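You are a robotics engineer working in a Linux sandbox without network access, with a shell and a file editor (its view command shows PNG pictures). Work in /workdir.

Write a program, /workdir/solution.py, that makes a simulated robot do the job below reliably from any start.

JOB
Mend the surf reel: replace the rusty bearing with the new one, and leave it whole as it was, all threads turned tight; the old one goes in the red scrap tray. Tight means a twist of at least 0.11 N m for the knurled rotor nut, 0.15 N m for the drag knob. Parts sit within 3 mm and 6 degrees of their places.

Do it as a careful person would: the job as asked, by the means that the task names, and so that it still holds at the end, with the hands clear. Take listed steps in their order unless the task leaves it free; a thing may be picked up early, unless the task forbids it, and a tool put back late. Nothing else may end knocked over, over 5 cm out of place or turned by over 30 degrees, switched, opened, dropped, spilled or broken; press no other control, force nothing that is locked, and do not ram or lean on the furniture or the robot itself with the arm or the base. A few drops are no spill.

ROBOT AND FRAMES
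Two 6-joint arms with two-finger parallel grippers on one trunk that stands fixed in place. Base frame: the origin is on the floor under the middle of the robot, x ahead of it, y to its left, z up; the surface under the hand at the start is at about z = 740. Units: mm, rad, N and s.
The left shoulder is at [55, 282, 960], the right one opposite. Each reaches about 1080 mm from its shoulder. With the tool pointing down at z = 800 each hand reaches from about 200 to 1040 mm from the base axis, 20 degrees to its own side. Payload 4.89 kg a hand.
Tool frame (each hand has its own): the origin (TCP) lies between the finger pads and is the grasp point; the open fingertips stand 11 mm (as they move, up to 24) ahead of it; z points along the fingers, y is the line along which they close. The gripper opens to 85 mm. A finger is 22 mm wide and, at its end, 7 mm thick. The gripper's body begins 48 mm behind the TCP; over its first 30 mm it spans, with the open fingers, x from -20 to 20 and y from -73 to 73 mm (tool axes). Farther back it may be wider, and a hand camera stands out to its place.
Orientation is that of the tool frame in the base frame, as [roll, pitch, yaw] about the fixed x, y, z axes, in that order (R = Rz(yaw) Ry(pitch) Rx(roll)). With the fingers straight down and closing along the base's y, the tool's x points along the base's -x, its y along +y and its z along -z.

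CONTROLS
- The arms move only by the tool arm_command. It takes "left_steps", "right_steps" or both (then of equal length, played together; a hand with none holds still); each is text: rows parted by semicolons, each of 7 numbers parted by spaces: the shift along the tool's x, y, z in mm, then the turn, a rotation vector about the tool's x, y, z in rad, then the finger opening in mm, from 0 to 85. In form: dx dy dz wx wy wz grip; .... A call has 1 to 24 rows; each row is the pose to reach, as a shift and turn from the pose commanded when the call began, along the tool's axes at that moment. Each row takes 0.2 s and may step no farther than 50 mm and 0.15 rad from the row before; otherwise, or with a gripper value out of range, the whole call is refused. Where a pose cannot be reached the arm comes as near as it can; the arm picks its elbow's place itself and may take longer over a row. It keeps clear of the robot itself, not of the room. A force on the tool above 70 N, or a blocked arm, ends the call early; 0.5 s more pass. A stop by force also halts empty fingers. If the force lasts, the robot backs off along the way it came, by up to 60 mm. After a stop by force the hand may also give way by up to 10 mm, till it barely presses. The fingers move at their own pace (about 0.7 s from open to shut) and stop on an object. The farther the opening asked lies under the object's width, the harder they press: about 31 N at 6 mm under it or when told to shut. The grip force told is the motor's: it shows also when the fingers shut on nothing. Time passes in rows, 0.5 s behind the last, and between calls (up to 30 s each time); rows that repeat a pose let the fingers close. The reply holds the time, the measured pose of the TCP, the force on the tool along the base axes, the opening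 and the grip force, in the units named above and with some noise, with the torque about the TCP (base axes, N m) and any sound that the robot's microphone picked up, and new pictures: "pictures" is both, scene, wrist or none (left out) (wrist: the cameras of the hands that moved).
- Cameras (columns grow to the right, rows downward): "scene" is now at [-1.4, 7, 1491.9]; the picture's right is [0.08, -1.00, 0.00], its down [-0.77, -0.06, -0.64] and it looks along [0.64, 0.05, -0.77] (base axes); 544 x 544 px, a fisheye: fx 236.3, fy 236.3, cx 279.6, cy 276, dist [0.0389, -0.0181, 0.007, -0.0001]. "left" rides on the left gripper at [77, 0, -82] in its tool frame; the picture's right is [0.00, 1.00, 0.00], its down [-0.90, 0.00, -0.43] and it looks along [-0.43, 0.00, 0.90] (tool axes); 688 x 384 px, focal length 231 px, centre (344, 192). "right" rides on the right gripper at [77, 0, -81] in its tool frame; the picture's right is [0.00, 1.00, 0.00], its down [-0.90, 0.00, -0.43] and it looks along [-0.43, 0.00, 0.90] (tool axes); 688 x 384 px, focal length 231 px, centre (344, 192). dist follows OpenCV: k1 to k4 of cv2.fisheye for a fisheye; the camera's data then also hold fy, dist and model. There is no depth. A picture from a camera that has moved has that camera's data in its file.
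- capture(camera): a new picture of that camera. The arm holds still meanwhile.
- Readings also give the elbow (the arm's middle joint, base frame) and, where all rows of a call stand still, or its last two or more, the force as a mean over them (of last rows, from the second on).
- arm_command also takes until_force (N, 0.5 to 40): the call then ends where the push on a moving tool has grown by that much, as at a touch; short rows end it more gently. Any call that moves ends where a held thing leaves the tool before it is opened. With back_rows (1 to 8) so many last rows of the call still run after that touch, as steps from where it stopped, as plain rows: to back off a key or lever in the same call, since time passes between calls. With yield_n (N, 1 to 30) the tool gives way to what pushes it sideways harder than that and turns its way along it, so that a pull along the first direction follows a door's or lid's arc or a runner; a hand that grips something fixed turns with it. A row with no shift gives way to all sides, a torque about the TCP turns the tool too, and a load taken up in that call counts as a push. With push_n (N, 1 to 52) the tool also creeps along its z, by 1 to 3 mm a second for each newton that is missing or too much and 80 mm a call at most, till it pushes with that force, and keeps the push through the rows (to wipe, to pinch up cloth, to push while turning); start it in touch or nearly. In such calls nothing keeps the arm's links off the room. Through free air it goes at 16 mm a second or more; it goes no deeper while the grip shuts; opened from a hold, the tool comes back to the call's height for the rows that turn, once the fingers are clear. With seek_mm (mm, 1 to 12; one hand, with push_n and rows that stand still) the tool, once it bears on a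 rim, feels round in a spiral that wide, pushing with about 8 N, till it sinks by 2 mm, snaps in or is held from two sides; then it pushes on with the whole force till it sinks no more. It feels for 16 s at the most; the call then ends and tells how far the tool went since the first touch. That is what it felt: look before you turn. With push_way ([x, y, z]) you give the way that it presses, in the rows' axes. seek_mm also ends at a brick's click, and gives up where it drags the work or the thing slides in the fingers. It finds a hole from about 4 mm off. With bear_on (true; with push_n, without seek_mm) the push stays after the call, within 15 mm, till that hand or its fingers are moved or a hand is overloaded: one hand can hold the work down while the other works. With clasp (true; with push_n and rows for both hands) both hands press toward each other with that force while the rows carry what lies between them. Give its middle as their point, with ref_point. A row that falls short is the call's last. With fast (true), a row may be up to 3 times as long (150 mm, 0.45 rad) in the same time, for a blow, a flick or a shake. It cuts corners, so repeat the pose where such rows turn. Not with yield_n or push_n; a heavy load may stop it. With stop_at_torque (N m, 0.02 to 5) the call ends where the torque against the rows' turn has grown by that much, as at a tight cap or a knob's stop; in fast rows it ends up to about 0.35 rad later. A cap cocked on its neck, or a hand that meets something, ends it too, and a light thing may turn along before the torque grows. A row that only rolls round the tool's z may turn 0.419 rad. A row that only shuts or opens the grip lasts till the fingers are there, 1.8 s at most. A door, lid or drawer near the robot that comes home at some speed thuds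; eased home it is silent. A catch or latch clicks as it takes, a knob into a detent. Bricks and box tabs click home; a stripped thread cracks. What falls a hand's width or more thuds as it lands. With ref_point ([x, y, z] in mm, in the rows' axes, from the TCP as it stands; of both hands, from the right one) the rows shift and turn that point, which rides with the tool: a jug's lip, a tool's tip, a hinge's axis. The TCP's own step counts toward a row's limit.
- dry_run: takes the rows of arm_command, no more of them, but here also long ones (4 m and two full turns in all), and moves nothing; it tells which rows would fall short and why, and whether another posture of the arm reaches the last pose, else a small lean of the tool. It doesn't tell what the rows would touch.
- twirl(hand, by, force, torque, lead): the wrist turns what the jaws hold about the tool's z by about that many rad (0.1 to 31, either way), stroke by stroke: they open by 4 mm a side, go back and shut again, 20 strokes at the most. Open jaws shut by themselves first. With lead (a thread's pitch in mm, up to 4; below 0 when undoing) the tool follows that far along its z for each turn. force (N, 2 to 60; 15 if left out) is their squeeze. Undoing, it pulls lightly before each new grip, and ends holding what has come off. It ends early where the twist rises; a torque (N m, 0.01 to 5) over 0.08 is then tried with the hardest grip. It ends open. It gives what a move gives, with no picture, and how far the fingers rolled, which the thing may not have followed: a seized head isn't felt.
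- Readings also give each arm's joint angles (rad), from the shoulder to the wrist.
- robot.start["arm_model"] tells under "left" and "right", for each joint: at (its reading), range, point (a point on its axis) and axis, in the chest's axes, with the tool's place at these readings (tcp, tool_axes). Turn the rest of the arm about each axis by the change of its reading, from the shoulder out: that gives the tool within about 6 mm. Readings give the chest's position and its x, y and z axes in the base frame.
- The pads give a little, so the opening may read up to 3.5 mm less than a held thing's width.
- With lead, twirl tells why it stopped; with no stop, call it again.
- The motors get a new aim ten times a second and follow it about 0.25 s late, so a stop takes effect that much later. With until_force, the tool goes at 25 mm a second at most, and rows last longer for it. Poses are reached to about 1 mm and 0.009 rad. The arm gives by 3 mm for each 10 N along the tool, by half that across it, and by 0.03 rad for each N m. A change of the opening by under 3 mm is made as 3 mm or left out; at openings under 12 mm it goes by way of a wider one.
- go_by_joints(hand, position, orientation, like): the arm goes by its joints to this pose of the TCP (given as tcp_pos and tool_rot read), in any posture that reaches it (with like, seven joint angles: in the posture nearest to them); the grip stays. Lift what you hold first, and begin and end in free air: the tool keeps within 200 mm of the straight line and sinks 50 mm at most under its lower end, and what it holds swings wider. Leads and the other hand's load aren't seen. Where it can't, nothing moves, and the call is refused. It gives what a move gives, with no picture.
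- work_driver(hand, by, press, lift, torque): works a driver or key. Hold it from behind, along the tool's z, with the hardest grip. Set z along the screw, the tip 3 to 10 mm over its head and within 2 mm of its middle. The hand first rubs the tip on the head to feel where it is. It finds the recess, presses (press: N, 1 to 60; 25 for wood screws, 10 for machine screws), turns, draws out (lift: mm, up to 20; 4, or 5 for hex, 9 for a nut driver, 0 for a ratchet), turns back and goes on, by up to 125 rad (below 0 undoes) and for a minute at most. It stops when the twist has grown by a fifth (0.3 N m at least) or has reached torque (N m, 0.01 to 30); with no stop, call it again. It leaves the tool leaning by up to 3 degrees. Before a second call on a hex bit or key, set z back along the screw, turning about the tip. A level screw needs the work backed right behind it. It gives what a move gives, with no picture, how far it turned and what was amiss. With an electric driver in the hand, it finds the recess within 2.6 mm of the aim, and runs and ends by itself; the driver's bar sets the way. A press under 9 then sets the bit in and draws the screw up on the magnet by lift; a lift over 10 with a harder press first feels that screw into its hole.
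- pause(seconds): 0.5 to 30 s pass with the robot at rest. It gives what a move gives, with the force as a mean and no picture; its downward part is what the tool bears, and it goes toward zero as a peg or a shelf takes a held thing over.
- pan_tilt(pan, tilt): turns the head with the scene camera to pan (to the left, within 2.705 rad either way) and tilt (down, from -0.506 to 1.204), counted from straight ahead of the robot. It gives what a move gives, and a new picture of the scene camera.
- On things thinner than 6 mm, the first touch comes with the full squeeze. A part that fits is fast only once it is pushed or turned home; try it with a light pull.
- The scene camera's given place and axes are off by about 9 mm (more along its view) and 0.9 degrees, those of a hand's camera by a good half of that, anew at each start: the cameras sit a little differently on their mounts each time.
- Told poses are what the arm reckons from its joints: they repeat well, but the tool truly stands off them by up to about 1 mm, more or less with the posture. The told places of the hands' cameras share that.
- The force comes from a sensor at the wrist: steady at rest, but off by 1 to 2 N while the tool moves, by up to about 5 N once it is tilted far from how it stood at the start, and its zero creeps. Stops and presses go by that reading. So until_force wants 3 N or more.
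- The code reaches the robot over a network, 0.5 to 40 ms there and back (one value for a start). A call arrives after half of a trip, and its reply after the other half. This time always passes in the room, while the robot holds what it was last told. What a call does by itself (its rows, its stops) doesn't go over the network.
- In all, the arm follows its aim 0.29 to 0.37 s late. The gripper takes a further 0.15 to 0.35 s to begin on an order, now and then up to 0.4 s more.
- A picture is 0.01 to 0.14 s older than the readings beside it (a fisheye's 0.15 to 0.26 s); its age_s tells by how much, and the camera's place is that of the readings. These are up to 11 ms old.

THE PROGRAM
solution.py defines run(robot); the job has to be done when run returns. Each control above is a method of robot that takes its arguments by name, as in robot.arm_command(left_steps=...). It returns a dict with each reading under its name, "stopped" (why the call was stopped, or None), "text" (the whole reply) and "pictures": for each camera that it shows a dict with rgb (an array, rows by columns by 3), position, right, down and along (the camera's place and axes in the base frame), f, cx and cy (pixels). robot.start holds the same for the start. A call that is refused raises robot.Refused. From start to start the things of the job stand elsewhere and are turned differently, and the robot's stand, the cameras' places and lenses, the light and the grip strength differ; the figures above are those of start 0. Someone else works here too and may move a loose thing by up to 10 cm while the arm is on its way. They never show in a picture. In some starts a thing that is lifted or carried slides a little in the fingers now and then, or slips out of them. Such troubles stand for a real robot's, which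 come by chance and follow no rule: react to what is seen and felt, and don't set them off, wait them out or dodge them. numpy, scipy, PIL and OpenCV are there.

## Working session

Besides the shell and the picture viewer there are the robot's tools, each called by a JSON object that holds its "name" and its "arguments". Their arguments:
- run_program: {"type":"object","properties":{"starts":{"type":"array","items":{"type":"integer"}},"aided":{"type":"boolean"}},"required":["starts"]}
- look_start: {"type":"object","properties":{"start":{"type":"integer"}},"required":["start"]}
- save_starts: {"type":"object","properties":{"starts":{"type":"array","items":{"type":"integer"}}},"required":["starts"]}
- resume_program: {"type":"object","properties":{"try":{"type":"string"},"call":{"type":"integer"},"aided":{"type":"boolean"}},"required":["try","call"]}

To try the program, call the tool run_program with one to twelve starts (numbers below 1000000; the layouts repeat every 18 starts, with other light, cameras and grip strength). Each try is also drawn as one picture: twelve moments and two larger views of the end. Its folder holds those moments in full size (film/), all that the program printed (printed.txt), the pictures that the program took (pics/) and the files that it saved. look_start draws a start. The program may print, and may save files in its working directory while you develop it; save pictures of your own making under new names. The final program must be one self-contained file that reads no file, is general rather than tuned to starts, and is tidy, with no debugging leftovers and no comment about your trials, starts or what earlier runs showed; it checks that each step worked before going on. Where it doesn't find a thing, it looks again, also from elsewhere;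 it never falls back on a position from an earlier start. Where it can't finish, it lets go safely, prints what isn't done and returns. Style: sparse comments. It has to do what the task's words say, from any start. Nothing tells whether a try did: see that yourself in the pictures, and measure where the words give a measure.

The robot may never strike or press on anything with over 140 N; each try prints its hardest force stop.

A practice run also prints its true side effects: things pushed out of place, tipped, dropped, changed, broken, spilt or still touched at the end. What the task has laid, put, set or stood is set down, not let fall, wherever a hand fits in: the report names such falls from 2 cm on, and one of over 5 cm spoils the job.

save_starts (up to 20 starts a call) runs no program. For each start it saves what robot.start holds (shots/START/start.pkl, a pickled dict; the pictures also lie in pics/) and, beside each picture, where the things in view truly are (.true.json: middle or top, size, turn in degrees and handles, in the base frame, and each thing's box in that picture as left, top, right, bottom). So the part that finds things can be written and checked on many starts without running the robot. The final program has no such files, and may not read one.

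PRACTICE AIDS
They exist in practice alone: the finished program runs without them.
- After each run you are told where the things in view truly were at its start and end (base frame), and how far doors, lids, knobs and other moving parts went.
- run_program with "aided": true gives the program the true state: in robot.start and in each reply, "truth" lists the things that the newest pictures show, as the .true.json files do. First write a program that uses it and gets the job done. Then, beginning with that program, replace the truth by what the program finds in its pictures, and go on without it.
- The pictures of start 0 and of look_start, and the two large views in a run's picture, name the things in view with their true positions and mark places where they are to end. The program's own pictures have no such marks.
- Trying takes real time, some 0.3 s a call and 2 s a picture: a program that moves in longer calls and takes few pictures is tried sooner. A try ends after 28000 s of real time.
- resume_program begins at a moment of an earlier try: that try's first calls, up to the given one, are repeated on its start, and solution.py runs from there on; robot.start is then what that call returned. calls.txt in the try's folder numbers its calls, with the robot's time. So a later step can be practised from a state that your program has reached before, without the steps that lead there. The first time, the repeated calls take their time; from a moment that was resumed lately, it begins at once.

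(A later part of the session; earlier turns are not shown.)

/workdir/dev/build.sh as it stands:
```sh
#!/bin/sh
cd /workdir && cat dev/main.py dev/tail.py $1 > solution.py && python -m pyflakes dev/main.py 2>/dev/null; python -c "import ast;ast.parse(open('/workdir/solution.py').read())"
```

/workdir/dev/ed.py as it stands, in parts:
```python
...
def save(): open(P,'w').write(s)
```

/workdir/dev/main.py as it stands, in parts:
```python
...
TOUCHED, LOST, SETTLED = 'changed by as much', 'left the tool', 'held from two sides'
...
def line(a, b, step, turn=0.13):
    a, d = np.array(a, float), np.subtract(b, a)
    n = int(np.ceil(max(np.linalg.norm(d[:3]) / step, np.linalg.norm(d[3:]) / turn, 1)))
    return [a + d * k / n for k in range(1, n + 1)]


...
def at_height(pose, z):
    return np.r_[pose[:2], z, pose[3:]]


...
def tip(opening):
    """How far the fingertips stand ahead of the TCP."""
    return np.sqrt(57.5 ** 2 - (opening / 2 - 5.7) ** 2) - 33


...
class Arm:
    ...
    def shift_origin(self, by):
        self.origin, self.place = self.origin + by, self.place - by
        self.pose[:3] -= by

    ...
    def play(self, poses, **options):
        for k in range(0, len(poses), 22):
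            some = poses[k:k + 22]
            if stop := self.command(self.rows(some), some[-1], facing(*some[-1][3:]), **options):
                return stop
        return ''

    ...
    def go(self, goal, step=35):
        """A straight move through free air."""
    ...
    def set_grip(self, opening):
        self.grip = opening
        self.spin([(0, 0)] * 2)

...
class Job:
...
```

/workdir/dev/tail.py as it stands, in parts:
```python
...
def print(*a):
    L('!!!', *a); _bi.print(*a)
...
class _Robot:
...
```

```bash
cd /workdir && for s in 103 106 108; do echo == $s; tail -n 12 runs/030_start$s/printed.txt | cut -c1-400; done; grep -n -A3 -B3 '^404\| 404' runs/030_start103/calls.txt | cut -c1-400; grep -l 'passed its limit' runs/*/log.txt; grep -h 'passed its limit' runs/*/log.txt | cut -c1-150
```

```text
== 103
spool: the hand was stopped
spool: the hand was stopped
spool: the hand did not get through
spool: the spool is nowhere in sight
spool: the spool is nowhere in sight
spool: the spool is nowhere in sight
spool: the spool is nowhere in sight
Stopped, gave up on the spool. Not done: put on the spool, put on the drag knob
== 106
new bearing: the fingers did not close on it
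spacer: the hand was stopped
The reel is mended.
== 108
spool: the hand was stopped
spool: the hand was stopped
The reel is mended.
197-197 393.4 s arm_command
198-198 397.2 s arm_command
199-199 400.9 s arm_command
200:200 404.7 s arm_command
201-201 408.5 s arm_command
202-202 410.1 s arm_command
203-203 410.2 s dry_run
--
401-401 775.0 s dry_run
402-402 776.0 s arm_command
403-403 777.8 s arm_command
404:404 780.1 s arm_command
405-405 781.3 s arm_command
406-406 781.3 s dry_run
407-407 783.8 s arm_command
runs/020_start1/log.txt
runs/020_start11/log.txt
runs/020_start12/log.txt
runs/020_start15/log.txt
runs/022_start16/log.txt
runs/030_start103/log.txt
runs/030_start106/log.txt
runs/030_start108/log.txt
FLY t 554.3 [591.8 -99.  862.8] F [-1.8 -0.2  0.9] Tz -0.01 w 70.4 gf 0.0 j -0.963 hand): the force on the tool passed its limit at 70 N (the readings
END Failed('blocked stopped in row 12 (right hand): the force on the tool passed its limit at 70 N (the readings are from after the stop); the command
FLY t 557.7 [ 694.5 -199.   862.7] F [-3.2  0.   3.7] Tz -0.02 w 70.0 gf 0.0 j -1.379 hand): the force on the tool passed its limit at 84 N (the readi
END Failed('blocked stopped in row 13 (right hand): the force on the tool passed its limit at 84 N (the readings are from after the stop); the command
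FLY t 544.2 [596.8 -99.  863. ] F [-0.9  0.6  5.9] Tz -0.03 w 70.3 gf 0.1 j 0.325 and): the force on the tool passed its limit at 133 N (the readings 
END Failed('blocked stopped in row 8 (right hand): the force on the tool passed its limit at 133 N (the readings are from after the stop); the command
FLY t 562.2 [641.6 -50.3 862.6] F [-1.9  0.1  1.5] Tz 0.01 w 69.9 gf 0.1 j 1.644 hand): the force on the tool passed its limit at 70 N (the readings a
END Failed('blocked stopped in row 12 (right hand): the force on the tool passed its limit at 70 N (the readings are from after the stop); the command
     #400 t772 n10 g12 {'until_force': 4} [ -0.02   0.12 185.72] j0.32 F [-3.0, -1.6, 11.0] T-0.03 w 12.1 stopped in row 10 (right hand): the force on
     #404 t780 n10 g12 {'until_force': 4} [ -0.17  -0.33 185.72] j0.32 F [-0.4, -0.5, 0.1] T-0.01 w 11.6 stopped in row 10 (right hand): the force on 
     #407 t784 n10 g12 {'until_force': 4} [ -0.77  -0.13 186.42] j0.33 F [-0.7, 0.0, 0.5] T0.00 w 11.6 stopped in row 10 (right hand): the force on th
   #408 t784 n3 g12  [ -0.27   0.27 187.32] j0.33 F [0.3, -0.2, 0.7] T-0.01 w 11.6 stopped in row 1 (right hand): the force on the tool passed its lim
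     #433 t828 n14 g12 {'until_force': 4} [  0.83  -0.61 166.42] j0.32 F [-0.1, 0.0, 0.9] T0.02 w 11.7 stopped in row 14 (right hand): the force on th
     #414 t808 n10 g12 {'until_force': 4} [ -0.1   -0.2  186.42] j0.33 F [0.9, 0.6, -1.0] T-0.01 w 12.4 stopped in row 10 (right hand): the force on t
     #417 t812 n10 g12 {'until_force': 4} [  0.2    0.2  185.82] j0.33 F [0.3, -0.1, -0.3] T-0.02 w 12.4 stopped in row 10 (right hand): the force on 
```

```bash
cd /workdir && sed -n 130,200p runs/030_start104/log.txt | cut -c1-230
```

```text
     #131 t258 n16 g33  [  0.14  -0.49 146.22] j2.85 F [0.2, 0.1, 0.09] T0.02 w 33.5  
     #132 t259 n2 g14  [  0.04   0.41 146.42] j2.85 F [-0.61, 1.9, 0.33] T0.01 w 24.8  
     #133 t263 n18 g14  [ -0.46   0.51 147.22] j-2.85 F [-0.9, 3.11, -4.55] T-0.01 w 24.8  
     #134 t265 n2 g33  [ -0.46   0.51 147.22] j-2.86 F [0.32, 0.07, -0.23] T0.01 w 32.8  
     #135 t266 n1 g33  [  0.14  -0.39 147.22] j-2.85 F [0.2, 0.4, 0.0] T0.01 w 32.8  
     #136 t270 n16 g33  [  0.04  -0.49 147.22] j2.85 F [0.21, 0.15, 0.06] T0.01 w 32.8  
     #137 t272 n2 g14  [ -0.16   0.51 147.32] j2.85 F [-0.41, 1.79, 0.25] T0.00 w 24.8  
     #138 t276 n18 g14  [ -0.36   0.61 148.12] j-2.85 F [1.91, 2.88, -4.85] T-0.02 w 24.8  
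     #139 t278 n2 g33  [ -0.36   0.61 148.12] j-2.85 F [0.18, -0.12, 0.07] T0.00 w 32.8  
     #140 t279 n1 g33  [ -0.66  -0.19 148.22] j-2.86 F [0.2, -0.3, 0.3] T-0.01 w 32.8  
     #141 t283 n16 g33  [ -0.56  -0.29 148.22] j2.86 F [0.44, -0.07, -0.15] T0.01 w 32.8  
     #142 t284 n2 g14  [ -0.76   0.31 148.32] j2.86 F [0.05, 1.46, -0.02] T0.02 w 24.8  
     #143 t289 n18 g14  [ -0.56   0.71 149.02] j-2.85 F [-0.99, 2.66, -4.25] T-0.01 w 24.8  
     #144 t291 n2 g33  [ -0.56   0.81 149.02] j-2.85 F [0.35, 0.18, 0.08] T0.02 w 33.5  
     #145 t292 n1 g33  [ -0.06  -0.29 149.32] j-2.84 F [0.3, 0.2, 0.2] T0.01 w 33.5  
     #146 t295 n16 g33  [ -0.16  -0.49 149.02] j2.85 F [0.16, 0.02, 0.29] T0.00 w 33.5  
     #147 t297 n2 g14  [ -0.16   0.51 149.02] j2.85 F [-0.59, 2.05, 0.24] T0.00 w 24.8  
     #148 t301 n18 g14  [ -0.36   0.71 149.92] j-2.86 F [-1.17, 3.19, -4.53] T0.00 w 24.8  
     #149 t303 n2 g33  [ -0.36   0.71 149.92] j-2.86 F [0.1, 0.33, -0.12] T0.01 w 33.5  
     #150 t304 n1 g33  [ -0.66  -0.49 150.02] j-2.85 F [0.3, 0.1, -0.1] T0.01 w 33.5  
     #151 t308 n16 g33  [  0.14  -0.49 149.92] j2.85 F [0.25, 0.09, -0.41] T0.01 w 33.5  
     #152 t310 n2 g14  [ -0.36   0.51 149.92] j2.85 F [-0.46, 2.18, -0.03] T0.02 w 24.4  
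     #153 t314 n18 g14  [ -0.36   1.01 150.92] j-2.85 F [2.2, 3.31, -4.99] T-0.03 w 24.4  
     #154 t316 n2 g33  [ -0.36   1.01 150.92] j-2.85 F [0.42, 0.24, -0.12] T-0.01 w 33.2  
     #155 t316 n1 g33  [ -0.46  -0.19 151.12] j-2.85 F [0.3, -0.3, 0.0] T0.00 w 33.2  
     #156 t320 n16 g33  [ -0.06  -0.39 151.12] j2.85 F [0.27, 0.01, -0.27] T0.00 w 33.2  
     #157 t322 n2 g14  [ -0.56   0.11 151.02] j2.85 F [-0.6, 1.94, 0.07] T0.00 w 24.0  
     #158 t326 n18 g14  [ -0.16  -0.19 154.12] j-2.85 F [-0.06, 1.2, -0.25] T0.00 w 24.0  
     #159 t328 n6 g14 {'until_force': 6} [ -0.06  -0.29 162.22] j-2.85 F [0.3, 0.0, -0.6] T0.00 w 24.0  
   #160 t330 n6 g14  [ -0.46  -0.49 213.82] j-2.85 F [0.3, 0.4, -0.9] T-0.01 w 24.0  
   > bring
     #162 t335 n22 g14  [-95.26 -94.99 213.72] j-0.30 F [0.8, 0.1, -0.2] T0.01 w 14.4 LOST thud
 !!! rotor nut: it slipped out of the fingers
 > recover rotor nut
   #163 t336 n2 g14  [-95.26 -94.89 213.72] j-0.30 F [0.9, 0.1, -0.4] T0.00 w 14.4  thud
   #165 t338 n5 g14  [-94.86 -94.89 329.82] j-0.30 F [0.4, -0.1, -0.3] T0.01 w 14.4  
   #166 t340 n5 g14  [-20.06  -0.19 330.42] j0.15 F [0.3, 0.0, -0.2] T0.01 w 14.4  
   #167 t342 n2 g85  [-19.96  -0.19 330.42] j0.15 F [0.35, -0.01, -0.21] T0.00 w 84.8  
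   spot 2 pic 9 scrap tray True ([  8.86 193.72] yaw 144 tilt 0 m0.69 s1.00) 
   spot 3 pic 9 new bearing True ([50.28 90.13] yaw 0 tilt 0 m0.41 s1.00) ([96.55 61.32] yaw 56 tilt 90 m0.09 s0.83) ([  60.37 -185.69] yaw 0 tilt 0 m0.05 s0.70) ([ -11.07 -127.78] yaw -177 tilt 90 m0.06 s0.61) 
   spot 4 pic 9 drag knob True ([ -30.24 -135.87] yaw 131 tilt 0 m0.57 s1.00) 
   spot 5 pic 9 spool True ([  30.79 -210.67] yaw 0 tilt 0 m0.52 s1.00) 
   spot 6 pic 9 spacer True ([ -90.82 -180.83] yaw 0 tilt 0 m0.83 s1.00) 
   spot 7 pic 9 click ratchet True ([  43.99 -120.25] yaw 0 tilt 0 m0.72 s1.00) 
   spot 8 pic 9 rotor nut False 
 > take_off rotor nut
   > look_at rotor nut
     #170 t346 n5 g85  [-95.66 -95.19 329.72] j-0.02 F [0.7, 0.3, -0.3] T0.01 w 84.8  
     #171 t348 n8 g85  [-94.96 -94.89 114.72] j-0.02 F [0.3, 0.0, 0.2] T0.01 w 84.8  
     spot 9 pic 10 rotor nut False 
     = False
   #174 t351 n9 g85  [-95.96 -94.89 389.92] j-0.02 F [0.3, -0.1, -0.6] T0.00 w 84.8  
   #175 t352 n5 g85  [   0.04 -170.29  390.42] j-0.15 F [0.6, 0.3, -0.5] T0.01 w 84.8  
   spot 10 pic 11 scrap tray True ([  9.62 194.15] yaw 144 tilt 0 m0.65 s0.98) 
   spot 11 pic 11 new bearing False ([53.41 90.83] yaw 34 tilt 90 m0.31 s0.75) ([  42.28 -248.35] yaw 0 tilt 0 m0.06 s0.48) ([-34.99  41.91] yaw 0 tilt 0 m0.14 s0.33) 
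   spot 12 pic 11 drag knob True ([ -30.27 -135.36] yaw 139 tilt 0 m0.60 s1.00) 
   spot 13 pic 11 spool True ([  30.78 -210.54] yaw 0 tilt 0 m0.50 s1.00) 
   spot 14 pic 11 spacer True ([ -90.92 -180.63] yaw 0 tilt 0 m0.81 s1.00) 
   spot 15 pic 11 click ratchet True ([  43.97 -120.63] yaw 0 tilt 0 m0.74 s1.00) 
   spot 16 pic 11 rotor nut False 
   #178 t358 n12 g85  [  0.34 200.21 390.42] j0.43 F [0.3, -0.1, 0.0] T0.01 w 84.8  
   spot 17 pic 12 scrap tray True ([  8.2  192.21] yaw 144 tilt 0 m0.79 s1.00) 
   spot 18 pic 12 new bearing True ([50.21 90.36] yaw 0 tilt 0 m0.36 s1.00) ([-20.02  77.95] yaw 0 tilt 0 m0.14 s0.77) ([ -18.56 -123.32] yaw 0 tilt 0 m0.17 s0.34) 
   spot 19 pic 12 drag knob True ([ -30.26 -135.83] yaw 128 tilt 0 m0.53 s1.00) 
   spot 20 pic 12 spool True ([  30.98 -211.32] yaw 0 tilt 0 m0.54 s1.00) 
   spot 21 pic 12 spacer True ([ -90.99 -181.47] yaw 0 tilt 0 m0.79 s1.00) 
   spot 22 pic 12 click ratchet False ([  44.41 -120.07] yaw 0 tilt 0 m0.74 s0.30) 
   spot 23 pic 12 rotor nut False 
   #181 t362 n7 g85  [  0.24  -0.29 390.42] j0.14 F [0.0, 0.4, -0.5] T0.02 w 84.8  
   spot 24 pic 13 scrap tray True ([  9.52 193.23] yaw 144 tilt 0 m0.68 s1.00) 
   spot 25 pic 13 new bearing True ([50.32 89.79] yaw 0 tilt 0 m0.45 s1.00) ([ -13.17 -132.7 ] yaw 0 tilt 0 m0.08 s0.40) ([-17.52  35.99] yaw 0 tilt 0 m0.09 s0.16) 
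```

```bash
cd /workdir && sed -n 60,104p runs/030_start105/log.txt | cut -c1-230; ls runs/030_start105/film runs/030_start105/pics
```

```text
   #70 t132 n2 g21  [  0.9   -0.38 208.22] j-2.85 F [-0.2, -0.6, -0.1] T-0.04 w 31.6  
   > bring
     #72 t138 n22 g21  [ -39.7  -131.78  207.42] j-0.20 F [0.1, 0.5, 0.1] T0.00 w 31.6  
     #73 t139 n4 g21  [ -45.   -149.28  207.12] j0.16 F [-0.2, -0.2, 0.0] T0.00 w 31.6  
     #74 t141 n4 g21  [ -44.7  -149.58  110.72] j0.15 F [-0.2, -0.3, 0.7] T-0.01 w 31.6  
     = [ -45.   -150.     25.97    0.      0.  ]
   > set_down
     #75 t146 n22 g21 {'until_force': 4} [ -44.8  -149.58   26.32] j0.15 F [0.0, -0.2, 0.9] T0.01 w 31.6 TOUCH 
     #76 t147 n2 g44  [ -44.8  -149.58   26.32] j0.15 F [-0.41, -0.06, 0.72] T0.00 w 43.9  
     #77 t150 n8 g44  [ -45.4  -149.48  109.42] j0.15 F [-0.1, 0.1, -0.3] T-0.02 w 43.9  
 > take_off spool
   #79 t151 n4 g44  [ -45.1  -150.18  206.62] j0.16 F [-0.1, -0.2, -0.1] T-0.03 w 43.9  
   #80 t153 n6 g44  [ -0.2   -0.38 206.82] j0.37 F [-0.1, -0.5, -0.2] T0.01 w 43.9  
   #81 t155 n2 g68  [ -0.1   -0.28 206.82] j0.37 F [-0.14, -0.72, -0.16] T0.00 w 68.0  
   #82 t158 n12 g68 {'until_force': 7} [  0.6   -0.28 173.72] j0.37 F [-0.4, 0.2, 0.3] T0.01 w 68.0  
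   #83 t160 n2 g45  [  0.6   -0.28 173.82] j0.37 F [-0.21, 0.09, 0.53] T0.01 w 55.6  
   #84 t162 n7 g45  [  0.4   -0.38 239.02] j0.37 F [0.3, -0.1, -0.4] T-0.01 w 47.5  
 !!! spool: it slipped out of the fingers
 > recover spool
   #85 t163 n2 g60  [  0.4   -0.28 238.42] j0.37 F [0.1, -0.2, -0.15] T-0.01 w 59.2  
   #86 t164 n2 g60  [  0.4   -0.28 238.42] j0.37 F [0.11, -0.24, -0.08] T-0.01 w 59.2  
   > feel spool
     #88 t166 n2 g60  [  0.1   -0.38 250.62] j0.37 F [0.3, -0.5, -0.5] T-0.03 w 59.2  
     #89 t167 n2 g12  [  0.2   -0.28 250.72] j0.37 F [0.06, -0.46, -0.28] T-0.01 w 12.0  
     #90 t170 n20 g12 {'until_force': 4} [  0.7   -0.28 209.52] j0.37 F [-0.1, -0.1, 0.8] T0.01 w 12.0 TOUCH 
     #91 t172 n2 g12  [  0.6   -0.48 222.22] j0.37 F [0.0, -0.2, -0.6] T-0.01 w 12.0  
     = False
 > take_off spool
   #93 t173 n2 g68  [  0.6   -0.48 222.32] j0.37 F [-0.08, 0.08, -0.35] T0.00 w 68.0  
   #94 t176 n10 g68 {'until_force': 7} [  0.7   -0.28 197.02] j0.37 F [-0.2, -0.2, 1.0] T0.01 w 68.0  
   #95 t178 n2 g45  [  0.7   -0.28 197.02] j0.37 F [-0.14, -0.07, 0.84] T0.00 w 44.9  
 !!! spool: the fingers did not close on it
 > recover spool
   #96 t179 n3 g45  [ -0.3   -0.48 221.52] j0.37 F [0.2, 0.0, -0.1] T-0.02 w 44.9  
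   > feel spool
     #98 t180 n2 g12  [ -0.3   -0.48 221.52] j0.37 F [0.19, -0.17, -0.06] T-0.02 w 12.0  
     #99 t182 n14 g12 {'until_force': 4} [  1.1   -0.08 206.32] j0.37 F [0.3, 0.1, 0.9] T0.00 w 12.0 TOUCH 
     #100 t183 n2 g12  [  0.1   -0.38 218.32] j0.37 F [0.4, -0.1, 0.0] T-0.02 w 12.0  
     = False
 > take_off spool
   #102 t185 n2 g68  [  0.1   -0.38 218.42] j0.37 F [0.22, -0.2, 0.1] T-0.02 w 68.4  
   #103 t188 n10 g68 {'until_force': 7} [  0.3   -0.28 194.72] j0.37 F [0.0, 0.0, 0.1] T0.01 w 68.4  
   #104 t190 n2 g45  [  0.3   -0.28 194.62] j0.37 F [0.04, -0.22, 0.24] T0.01 w 45.6  
 !!! spool: the fingers did not close on it
 > recover spool
runs/030_start105/film:
00_0s.png
01_18s.png
02_37s.png
03_56s.png
04_75s.png
05_93s.png
06_106s.png
07_125s.png
08_150s.png
09_177s.png
10_212s.png
11_240s.png

runs/030_start105/pics:
000_left.json
000_left.png
000_right.json
000_right.png
000_scene.json
000_scene.png
003_right.json
003_right.png
007_right.json
007_right.png
010_right.json
010_right.png
014_right.json
014_right.png
017_right.json
017_right.png
021_right.json
021_right.png
024_right.json
024_right.png
028_right.json
028_right.png
```

View /workdir/runs/030_start105/film.png

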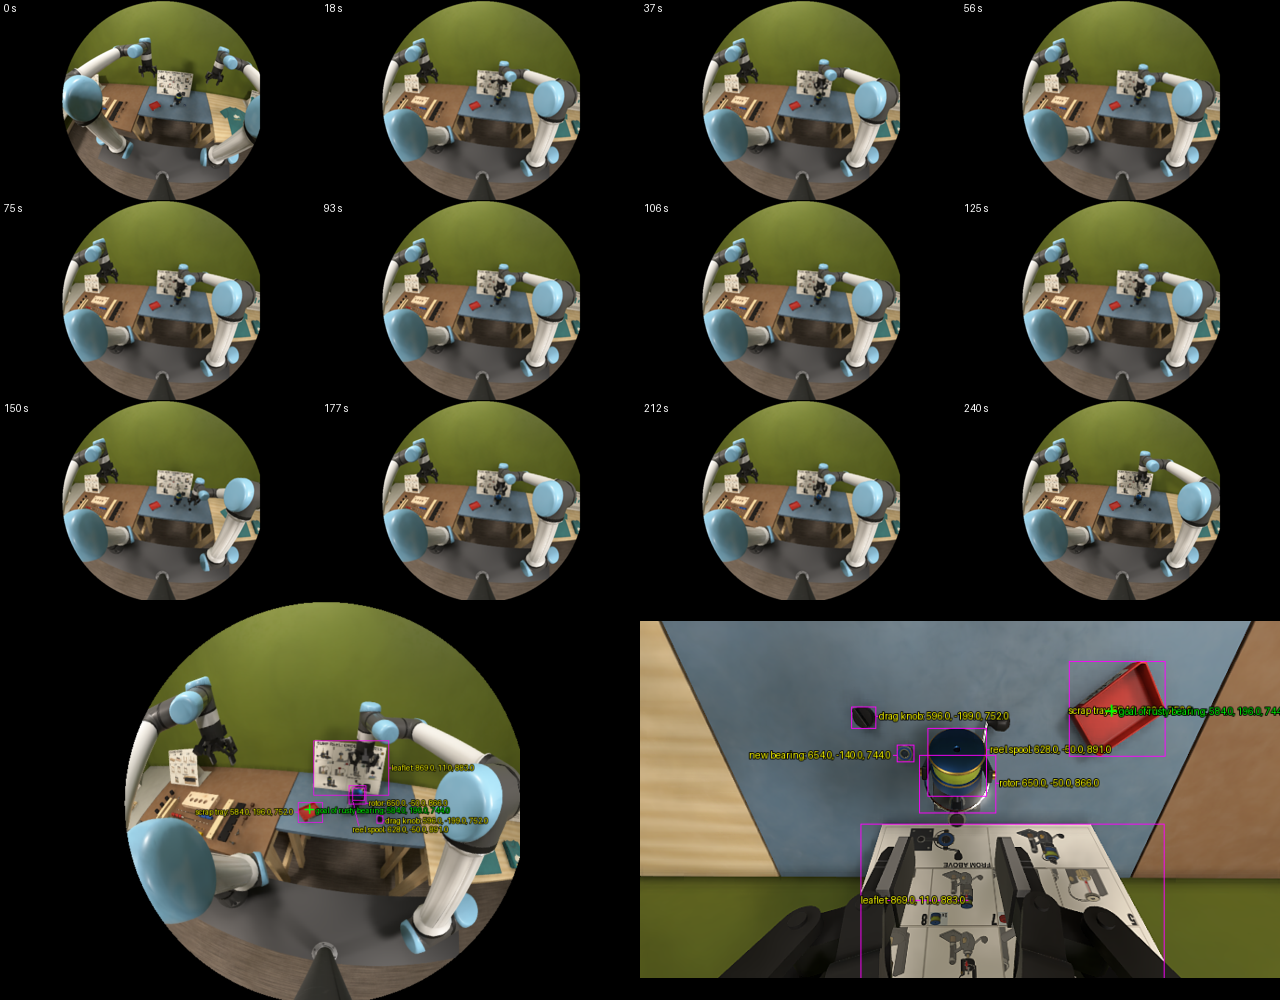

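```bash
cd /workdir && cat dev/mont.py; ls runs/030_start105; cat runs/030_start105/printed.txt; python - <<'E'
from PIL import Image
im=Image.open('/workdir/runs/030_start105/film.png'); print(im.size)
im.crop((860,690,1060,850)).resize((1000,800),Image.LANCZOS).save('/workdir/dev/crop105.png')
E
```

```text
import sys
from PIL import Image, ImageDraw
# usage: mont.py out cols scale rot files...
out, cols, scale, rot = sys.argv[1], int(sys.argv[2]), float(sys.argv[3]), int(sys.argv[4])
ims=[]
for f in sys.argv[5:]:
    im=Image.open(f).convert('RGB').rotate(rot,expand=True)
    im=im.resize((int(im.width*scale),int(im.height*scale)),Image.LANCZOS)
    ImageDraw.Draw(im).text((4,4),'/'.join(f.split('/')[-3:]),fill=(255,255,0))
    ims.append(im)
w=max(i.width for i in ims);h=max(i.height for i in ims)
W=Image.new('RGB',(w*cols,h*((len(ims)+cols-1)//cols)))
for k,i in enumerate(ims): W.paste(i,((k%cols)*w,(k//cols)*h))
W.save(out)
calls.txt
film
film.png
log.txt
pics
printed.txt
solution.py
spots.pkl
spool: it slipped out of the fingers
spool: the fingers did not close on it
spool: the fingers did not close on it
spool: the fingers did not close on it
spool: the fingers did not close on it
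spool: the fingers did not close on it
spool: the fingers did not close on it
Stopped, gave up on the spool. Not done: take off the spool, take off the spacer, take off the click ratchet, take off the rotor nut, take off the rotor, scrap the rusty bearing, put on the new bearing, put on the rotor, put on the rotor nut, put on the click ratchet, put on the spacer, put on the spool, put on the drag knob
(1280, 1000)
```

View /workdir/dev/crop105.png

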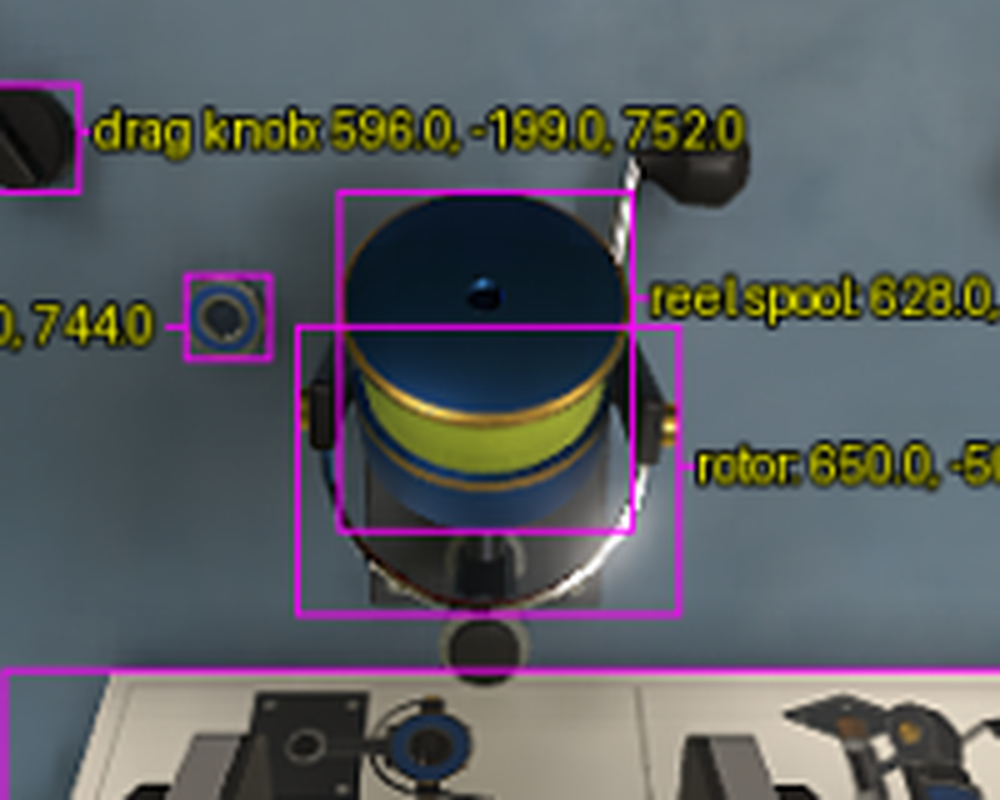

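```bash
cd /workdir && cat dev/exp1.py; grep origin runs/030_start103/log.txt runs/030_start106/log.txt runs/030_start105/log.txt runs/030_start104/log.txt; ls dev
```

```text
def run(robot):
    job = Job(_Robot(robot)); arm = job.arm
    arm.shift_origin(np.array([692.07, -98.86, -0.62]) if arm.place[0] > 650 else np.array([593.02, -99.2, -0.52]))
    part = KNOB
    name = _NAMES[part]
    def yaw():
        r = job.robot.capture(camera='right'); t = _TRUTH[name]; return '%d,%d' % (t['yaw'], _TRUTH['reel spool']['yaw'])
    arm.go([0, 0, 230, 0, 0]); yaw()
    y = wrap(2 * np.radians(_TRUTH[name]['yaw'])) / 2
    y = y if y > 0 else y + np.pi
    arm.go([0, 0, 230, y - np.pi, 0]); arm.set_grip(30); arm.creep(174 + 24.4, force=7)
    def twist(n):
        v = []
        for _ in range(n):
            arm.spin([(0, 0)]); v.append(arm.twist)
        return np.mean(v)
    idle = twist(4)
    out = ['%s yaw %s idle %.3f' % (name, yaw(), idle)]
    arm.set_grip(0); out.append('w %.1f' % arm.width)
    for sign, n in ((-1, 20), (1, 28)):
        for k in range(n):
            arm.spin([(0, sign * 0.075), (0, sign * 0.15), (0, sign * 0.15)]); t = arm.twist - idle
            out.append('%.2f/%s' % (t, yaw()))
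            if t > 0.8 or arm.wrist > 2.9: break
        out.append('| j %.2f z %.1f F %.1f %s|' % (arm.wrist, arm.place[2], arm.push, _TRUTH[name]))
    arm.release(part.spread)
    _bi.print(' '.join(out), twist(4))
runs/030_start103/log.txt:   origin [591.77 -99.37 740.  ] mount [ 0.27 -3.77  1.82 -0.25 -0.65  0.22] 
runs/030_start103/log.txt:   origin [591.77 -99.37 739.88] mount [ 0.28 -3.82  1.93 -0.24 -0.66  0.22] 
runs/030_start106/log.txt:   origin [591.97 -99.19 740.  ] mount [-5.11  3.78  4.09  0.11 -0.19 -0.15] 
runs/030_start106/log.txt:   origin [591.97 -99.19 739.48] mount [-5.11  3.57  4.56  0.12 -0.19 -0.15] 
runs/030_start105/log.txt:   origin [641.01 -49.52 740.  ] mount [ 1.48 -2.12  6.8   0.22  0.54 -0.24] 
runs/030_start105/log.txt:   origin [641.   -49.52 739.08] mount [ 1.47 -2.5   7.62  0.23  0.54 -0.25] 
runs/030_start104/log.txt:   origin [ 641.56 -200.61  740.  ] mount [-6.35  1.82 -4.27  0.63  0.71  0.  ] 
runs/030_start104/log.txt:   origin [ 641.56 -200.61  739.58] mount [-6.32  1.68 -3.88  0.64  0.69  0.  ] 
__pycache__
base.py
build.sh
cal.pkl
cal_all.py
crop.py
crop105.png
data.py
ed.py
exp1.py
eye0.py
fit0.py
main.py
mont.py
ortho.py
t_cal.py
t_dbg.py
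t_fit.py
t_rot.py
t_spot.py
t_spot2.py
t_spot3.py
tail.py
v1.py
v1lib.py
v2.py
```

```bash
cd /workdir && cat > dev/exp2.py <<'E'

def run(robot):
    job = Job(_Robot(robot)); arm = job.arm
    arm.shift_origin(np.array([591.77, -99.37, -0.12]))
    for feeler in (12, 15, 20, 30, 40):
        arm.go([0, 0, 200, 0, 0]); arm.set_grip(feeler)
        out = []
        for k in range(12):
            z = 161 + tip(feeler)
            for _ in range(4):
                try:
                    arm.go([0, 0, z + 20, 0, 0]); break
                except Trouble:
                    out.append('UP')
            goal = at_height(arm.pose, z - 3); near = at_height(arm.pose, z + 9)
            stop = arm.play(line(arm.pose, near, 4.5) + line(near, goal, 2) + [goal], until_force=4)
            out.append('%s%.1f' % ('T' if TOUCHED in stop else 'X' if stop else '-', arm.place[2] - z))
        _bi.print(feeler, ' '.join(out))
E
sh dev/build.sh dev/exp2.py
```

```text
(no output)
```

{"name": "resume_program", "arguments": {"try": "030_start103", "call": 403}}

```text
start 103: the program ran to its end; ended at 1006 s after 139 calls; force stops 30, the hardest at 70 N; side effects: sr spool is still touched; picture: runs/031_start103/film.png
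truly, at the start (base frame, mm): new bearing middle [518.0, 27.0, 744.0], turned -7.0 degrees; rotor middle [600.0, -100.0, 866.0], turned -90.0 degrees; reel spool middle [592.0, -100.0, 879.0], turned -90.0 degrees; drag knob middle [592.0, -100.0, 913.0], turned -90.0 degrees; red scrap tray top [610.0, 100.0, 744.0], turned 93.0 degrees
truly, at the end (base frame, mm): new bearing middle [592.0, -100.0, 837.0], turned 15.0 degrees; rotor middle [600.0, -99.0, 866.0], turned -90.0 degrees; reel spool middle [592.0, -100.0, 879.0], turned -87.0 degrees; drag knob middle [562.0, -234.0, 752.0], turned -147.0 degrees; rusty bearing middle [612.0, 101.0, 748.0], turned -91.0 degrees; red scrap tray top [610.0, 100.0, 744.0], turned 93.0 degrees; leaflet middle [811.0, 1.0, 883.0], turned -91.0 degrees; scrap tray middle [610.0, 100.0, 752.0], turned 93.0 degrees
12 T0.3 X0.5 UP X0.3 X0.2 X0.7 X0.8 X1.2 X-0.1 X0.3 X0.6 UP X0.4 UP X0.4
15 X0.2 X0.4 X0.6 X0.4 X0.2 X1.6 UP T0.1 X2.3 T0.3 T0.4 T0.0 T0.5
20 T0.3 T0.3 UP T-0.0 T0.1 T0.1 T0.2 T0.2 T0.3 T-0.0 T0.3 T0.2 T0.2
30 T0.2 T0.1 T0.3 T0.1 T0.2 T0.1 T0.1 T0.1 T-0.1 T0.2 T0.1 T0.2
40 T0.0 T0.2 X0.2 UP T1.2 UP X0.1 T0.6 X0.2 T0.3 T-0.1 T-0.1 X0.3 UP T0.2
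```

```bash
cd /workdir && for f in runs/022_start*/log.txt runs/030_start102/log.txt; do grep -n -B3 -A22 'slipped' $f | grep -E 'slipped|LOST|TRUE|spot.*(knob|nut|spacer|ratchet|bearing|spool|rotor)|= ' | cut -c1-210 | head -14; done; grep -l -i 'lost\|left the tool' runs/020*/log.txt runs/01*/log.txt 2>/dev/null
```

```text
97-   #100 t188 n5 g8  [ -0.07   0.36 207.02] j0.28 F [0.0, -0.3, 0.4] T-0.03 w 7.6 LOST 
98: !!! spacer: it slipped out of the fingers
106-     = True
115-     = [ -89.78 -179.73   25.59    0.     -0.  ]
178-     #173 t342 n6 g14 {'until_force': 6} [  0.73  -0.24 162.92] j-2.85 F [0.3, 0.3, 0.2] T-0.04 w 14.0 LOST 
179: !!! rotor nut: it slipped out of the fingers
188-     = False
62-     #72 t132 n22 g21  [ -24.91 -113.61  208.32] j-0.36 F [0.2, -0.3, 0.2] T0.00 w 20.9 LOST thud
63: !!! drag knob: it slipped out of the fingers
70-   spot 3 pic 9 new bearing True ([-54.78 108.59] yaw 0 tilt 0 m0.51 s1.00) ([91.75 59.57] yaw -45 tilt 90 m0.11 s0.80) 
71-   spot 4 pic 9 drag knob True ([  46.16 -259.45] yaw 11 tilt 0 m0.50 s1.00) 
76-     spot 5 pic 10 drag knob True ([  47.33 -259.73] yaw 4 tilt 0 m0.62 s1.00) 
77-     = True
runs/020_start1/log.txt
runs/020_start11/log.txt
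runs/020_start12/log.txt
runs/020_start15/log.txt
runs/020_start20/log.txt
runs/020_start5/log.txt
runs/019_start1/log.txt
runs/019_start10/log.txt
runs/019_start12/log.txt
runs/019_start5/log.txt
```

```bash
cd /workdir && sed -n 215,262p runs/030_start106/log.txt | cut -c1-200; sed -n 268,300p runs/030_start107/log.txt | cut -c1-220
```

```text
     #208 t422 n22 g17 {'until_force': 4} [-86.67 226.79  31.22] j0.75 F [-0.1, -0.5, 0.0] T0.04 w 27.9 TOUCH 
     #209 t423 n2 g40  [-86.77 226.79  31.22] j0.75 F [0.17, -0.6, -0.4] T0.03 w 39.6  
     #210 t426 n8 g40  [-86.67 226.69 111.92] j0.75 F [0.1, -0.4, -0.7] T0.01 w 39.6  
   > look_at rusty bearing
     #212 t427 n2 g40  [-86.97 226.49 113.02] j0.75 F [0.0, -0.6, -0.9] T0.01 w 39.6  
     #213 t428 n4 g40  [-82.17 227.09 112.92] j0.69 F [0.2, 0.5, -0.3] T0.01 w 39.6  
     #214 t430 n2 g85  [-82.17 227.09 112.92] j0.69 F [0.08, 0.53, -0.17] T0.01 w 85.2  
     spot 4 pic 11 rusty bearing True ([-82.77 228.31] yaw 0 tilt 0 m0.41 s1.00) 
     = True
 > put_on new bearing
   > look_at new bearing
     #217 t432 n7 g85  [-90.37  38.59 114.12] j0.44 F [0.7, 0.9, -0.1] T0.03 w 85.2  
     #218 t433 n2 g85  [-90.47  38.69 109.82] j0.45 F [0.7, 0.3, 0.6] T0.03 w 85.2  
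     spot 5 pic 12 new bearing True ([-90.55  38.27] yaw 0 tilt 0 m0.47 s1.00) ([-101.24  -93.79] yaw 127 tilt 90 m0.23 s0.26) 
     = True
   > pick new bearing
     #221 t436 n2 g41  [-90.47  38.69 109.82] j0.45 F [0.6, 0.42, 0.33] T0.02 w 41.1  
     #222 t441 n22 g41 {'until_force': 7} [-89.87  38.49  26.12] j0.45 F [0.6, -0.1, 0.0] T0.01 w 41.1  
     #223 t442 n1 g41 {'until_force': 7} [-89.77  38.49  25.92] j0.45 F [0.43, 0.06, 0.35] T0.01 w 41.1  
     #224 t443 n2 g17  [-89.77  38.49  25.92] j0.45 F [0.45, 0.08, 0.37] T0.01 w 17.1  
 !!! new bearing: the fingers did not close on it
 > recover new bearing
   #225 t445 n8 g17  [-90.27  38.39 109.42] j0.45 F [0.5, 0.4, -0.4] T0.00 w 17.1  
   #227 t448 n8 g17  [-89.57  38.69 330.02] j0.45 F [0.5, 0.5, 0.1] T0.01 w 17.1  
   #228 t449 n4 g17  [-19.47   0.79 330.02] j0.33 F [0.2, 0.4, 0.2] T0.03 w 17.1  
   #229 t451 n2 g85  [-19.37   0.59 330.02] j0.33 F [0.13, 0.45, 0.05] T0.02 w 85.2  
   spot 6 pic 13 scrap tray True ([-82.67 229.36] yaw 76 tilt 0 m0.74 s0.89) 
   spot 7 pic 13 new bearing True ([-59.97 -10.12] yaw 0 tilt 0 m0.50 s1.00) ([55.15 94.37] yaw 0 tilt 0 m0.19 s0.47) 
   spot 8 pic 13 drag knob True ([ -28.67 -133.27] yaw 122 tilt 0 m0.57 s1.00) 
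   spot 9 pic 13 spool True ([  30.06 -208.59] yaw 0 tilt 0 m0.45 s1.00) 
   spot 10 pic 13 spacer True ([ -90.74 -178.82] yaw 0 tilt 0 m0.78 s1.00) 
   spot 11 pic 13 click ratchet True ([  43.96 -119.79] yaw 0 tilt 0 m0.79 s1.00) 
   spot 12 pic 13 rotor nut True ([-104.53 -104.5 ] yaw 0 tilt 0 m0.53 s1.00) 
   spot 13 pic 13 rotor True ([ 44.22 135.31] yaw -2 tilt 0 m0.45 s1.00) 
   spot 14 pic 13 rusty bearing False ([-82.84 228.44] yaw 0 tilt 0 m0.27 s1.00) 
 > put_on new bearing
   > look_at new bearing
     #232 t456 n3 g85  [-59.97  -9.91 329.72] j0.34 F [0.6, 0.2, -0.2] T0.02 w 85.2  
     #233 t458 n8 g85  [-59.97  -9.91 109.42] j0.34 F [0.4, 0.4, 0.3] T0.01 w 85.2  
     spot 15 pic 14 new bearing True ([-59.91 -10.56] yaw 0 tilt 0 m0.49 s1.00) ([-100.09  -96.22] yaw -34 tilt 90 m0.40 s0.22) ([ -26.09 -121.71] yaw 0 tilt 0 m0.14 s0.25) 
     = True
   > pick new bearing
     #236 t460 n2 g85  [-60.07 -10.01 112.42] j0.35 F [-0.1, 0.0, -0.4] T0.01 w 85.2  
     #237 t462 n4 g85  [-63.87 -10.71 112.02] j0.38 F [0.4, -0.4, -0.6] T0.01 w 85.2  
     #238 t463 n2 g41  [-63.97 -10.81 111.92] j0.38 F [0.41, -0.29, -0.64] T0.01 w 41.7  
     #239 t468 n22 g41 {'until_force': 7} [-64.17 -10.51  29.12] j0.39 F [0.3, -0.7, -0.1] T0.04 w 41.7  
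     #240 t469 n2 g41 {'until_force': 7} [-64.17 -10.41  27.12] j0.39 F [-0.1, -0.9, -0.6] T0.04 w 41.7  
     #241 t471 n2 g17  [-64.17 -10.31  27.22] j0.39 F [-0.1, -0.72, -0.45] T0.05 w 27.6  
     #254 t522 n9 g67  [ -59.22 -285.85  141.02] j-0.21 F [-1.1, 1.0, 0.0] T0.01 w 78.0  
   #256 t524 n4 g67  [ -59.32 -286.05  237.72] j-0.21 F [-1.3, 0.2, -0.1] T-0.01 w 78.0  
   #257 t526 n10 g67  [ -0.32   0.05 237.22] j0.32 F [-0.9, -0.9, 0.5] T-0.01 w 78.0  
   > slide_on rotor
     #258 t530 n22 g67 {'until_force': 4} [  0.28   0.55 170.32] j0.32 F [0.3, 1.2, -0.4] T-0.01 w 78.0 TOUCH 
     #259 t537 n2 g67 {'push_n': 10, 'seek_mm': 3} [  1.38   1.35 150.02] j0.32 F [-0.86, 1.18, 6.97] T0.00 w 78.0 SANK 
     #260 t538 n7 g67 {'until_force': 4} [  1.18   1.35 150.02] j0.32 F [-0.6, 0.0, 2.3] T0.01 w 78.0 TOUCH 
     #261 t544 n2 g67 {'push_n': 10, 'seek_mm': 3} [  0.38  -0.05 149.92] j0.31 F [-1.75, -0.41, 8.1] T-0.01 w 78.0 SANK 
     #262 t545 n7 g67 {'until_force': 4} [  0.38   0.25 149.82] j0.32 F [-0.4, 1.5, 2.3] T0.00 w 78.0 TOUCH 
     #263 t552 n2 g67 {'push_n': 10, 'seek_mm': 3} [ -0.22   1.55 150.02] j0.33 F [-0.32, 1.12, 8.05] T-0.02 w 78.0 SANK 
     #264 t554 n7 g67 {'until_force': 4} [ -0.22   1.45 150.02] j0.33 F [-0.2, -0.1, 1.9] T-0.02 w 78.0 TOUCH 
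     #265 t571 n2 g67 {'push_n': 10, 'seek_mm': 3} [ -0.22   0.55 150.02] j0.33 F [0.2, 1.13, 7.78] T0.00 w 78.0  
     #266 t572 n6 g67 {'until_force': 4} [ -0.12   0.65 149.82] j0.33 F [0.3, 1.5, 1.4] T0.01 w 78.0 TOUCH 
     #267 t590 n2 g67 {'push_n': 10, 'seek_mm': 3} [ -0.42   0.05 150.02] j0.35 F [-0.63, 1.19, 8.06] T0.01 w 78.0  
     #268 t591 n6 g67 {'until_force': 4} [ -0.22   0.05 150.12] j0.34 F [0.0, 0.7, 2.5] T0.00 w 78.0 TOUCH 
     #269 t597 n2 g67 {'push_n': 10, 'seek_mm': 3} [  1.38   0.35 150.12] j0.34 F [0.36, 0.85, 8.57] T0.00 w 78.0 SANK 
 !!! rotor: it did not go onto the shaft
 > recover rotor
   #270 t598 n2 g85  [  1.38   0.35 150.12] j0.34 F [-1.17, 1.3, 1.44] T0.00 w 85.2  
   #271 t600 n6 g85  [  1.58   0.65 206.22] j0.35 F [-1.0, 0.9, 0.0] T-0.02 w 85.2  
   > feel rotor
     #273 t602 n4 g85  [  1.68   0.85 280.12] j0.35 F [-0.8, 0.0, 0.8] T-0.02 w 85.2  
     #274 t603 n2 g85  [  0.08   0.25 280.12] j0.32 F [-1.0, 0.5, 0.6] T-0.01 w 85.2  
     #275 t605 n2 g15  [  0.08   0.35 280.12] j0.32 F [-0.98, 0.44, 0.64] T-0.01 w 14.8  
     #276 t610 n22 g15 {'until_force': 4} [  0.48  -0.15 182.12] j0.32 F [-0.9, 0.2, 1.5] T0.00 w 14.8  
     #277 t613 n15 g15 {'until_force': 4} [  0.68  -0.25 138.42] j0.32 F [-1.3, 0.9, 2.2] T-0.01 w 14.8 TOUCH 
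     #278 t615 n7 g15  [  0.48  -0.15 206.12] j0.32 F [-0.3, 1.3, 0.2] T-0.01 w 14.8  
     = True
 > put_on rotor
   #280 t618 n2 g85  [  0.48  -0.15 206.12] j0.32 F [-0.67, 1.17, 0.38] T-0.01 w 84.8  
   #281 t622 n18 g85 {'until_force': 7} [  0.38   0.15 146.22] j0.32 F [-1.3, 1.0, 0.9] T0.01 w 84.8  
   #282 t623 n2 g67  [  0.28   0.25 146.62] j0.32 F [-1.07, 1.33, 1.49] T0.01 w 78.4  
   > slide_on rotor
```

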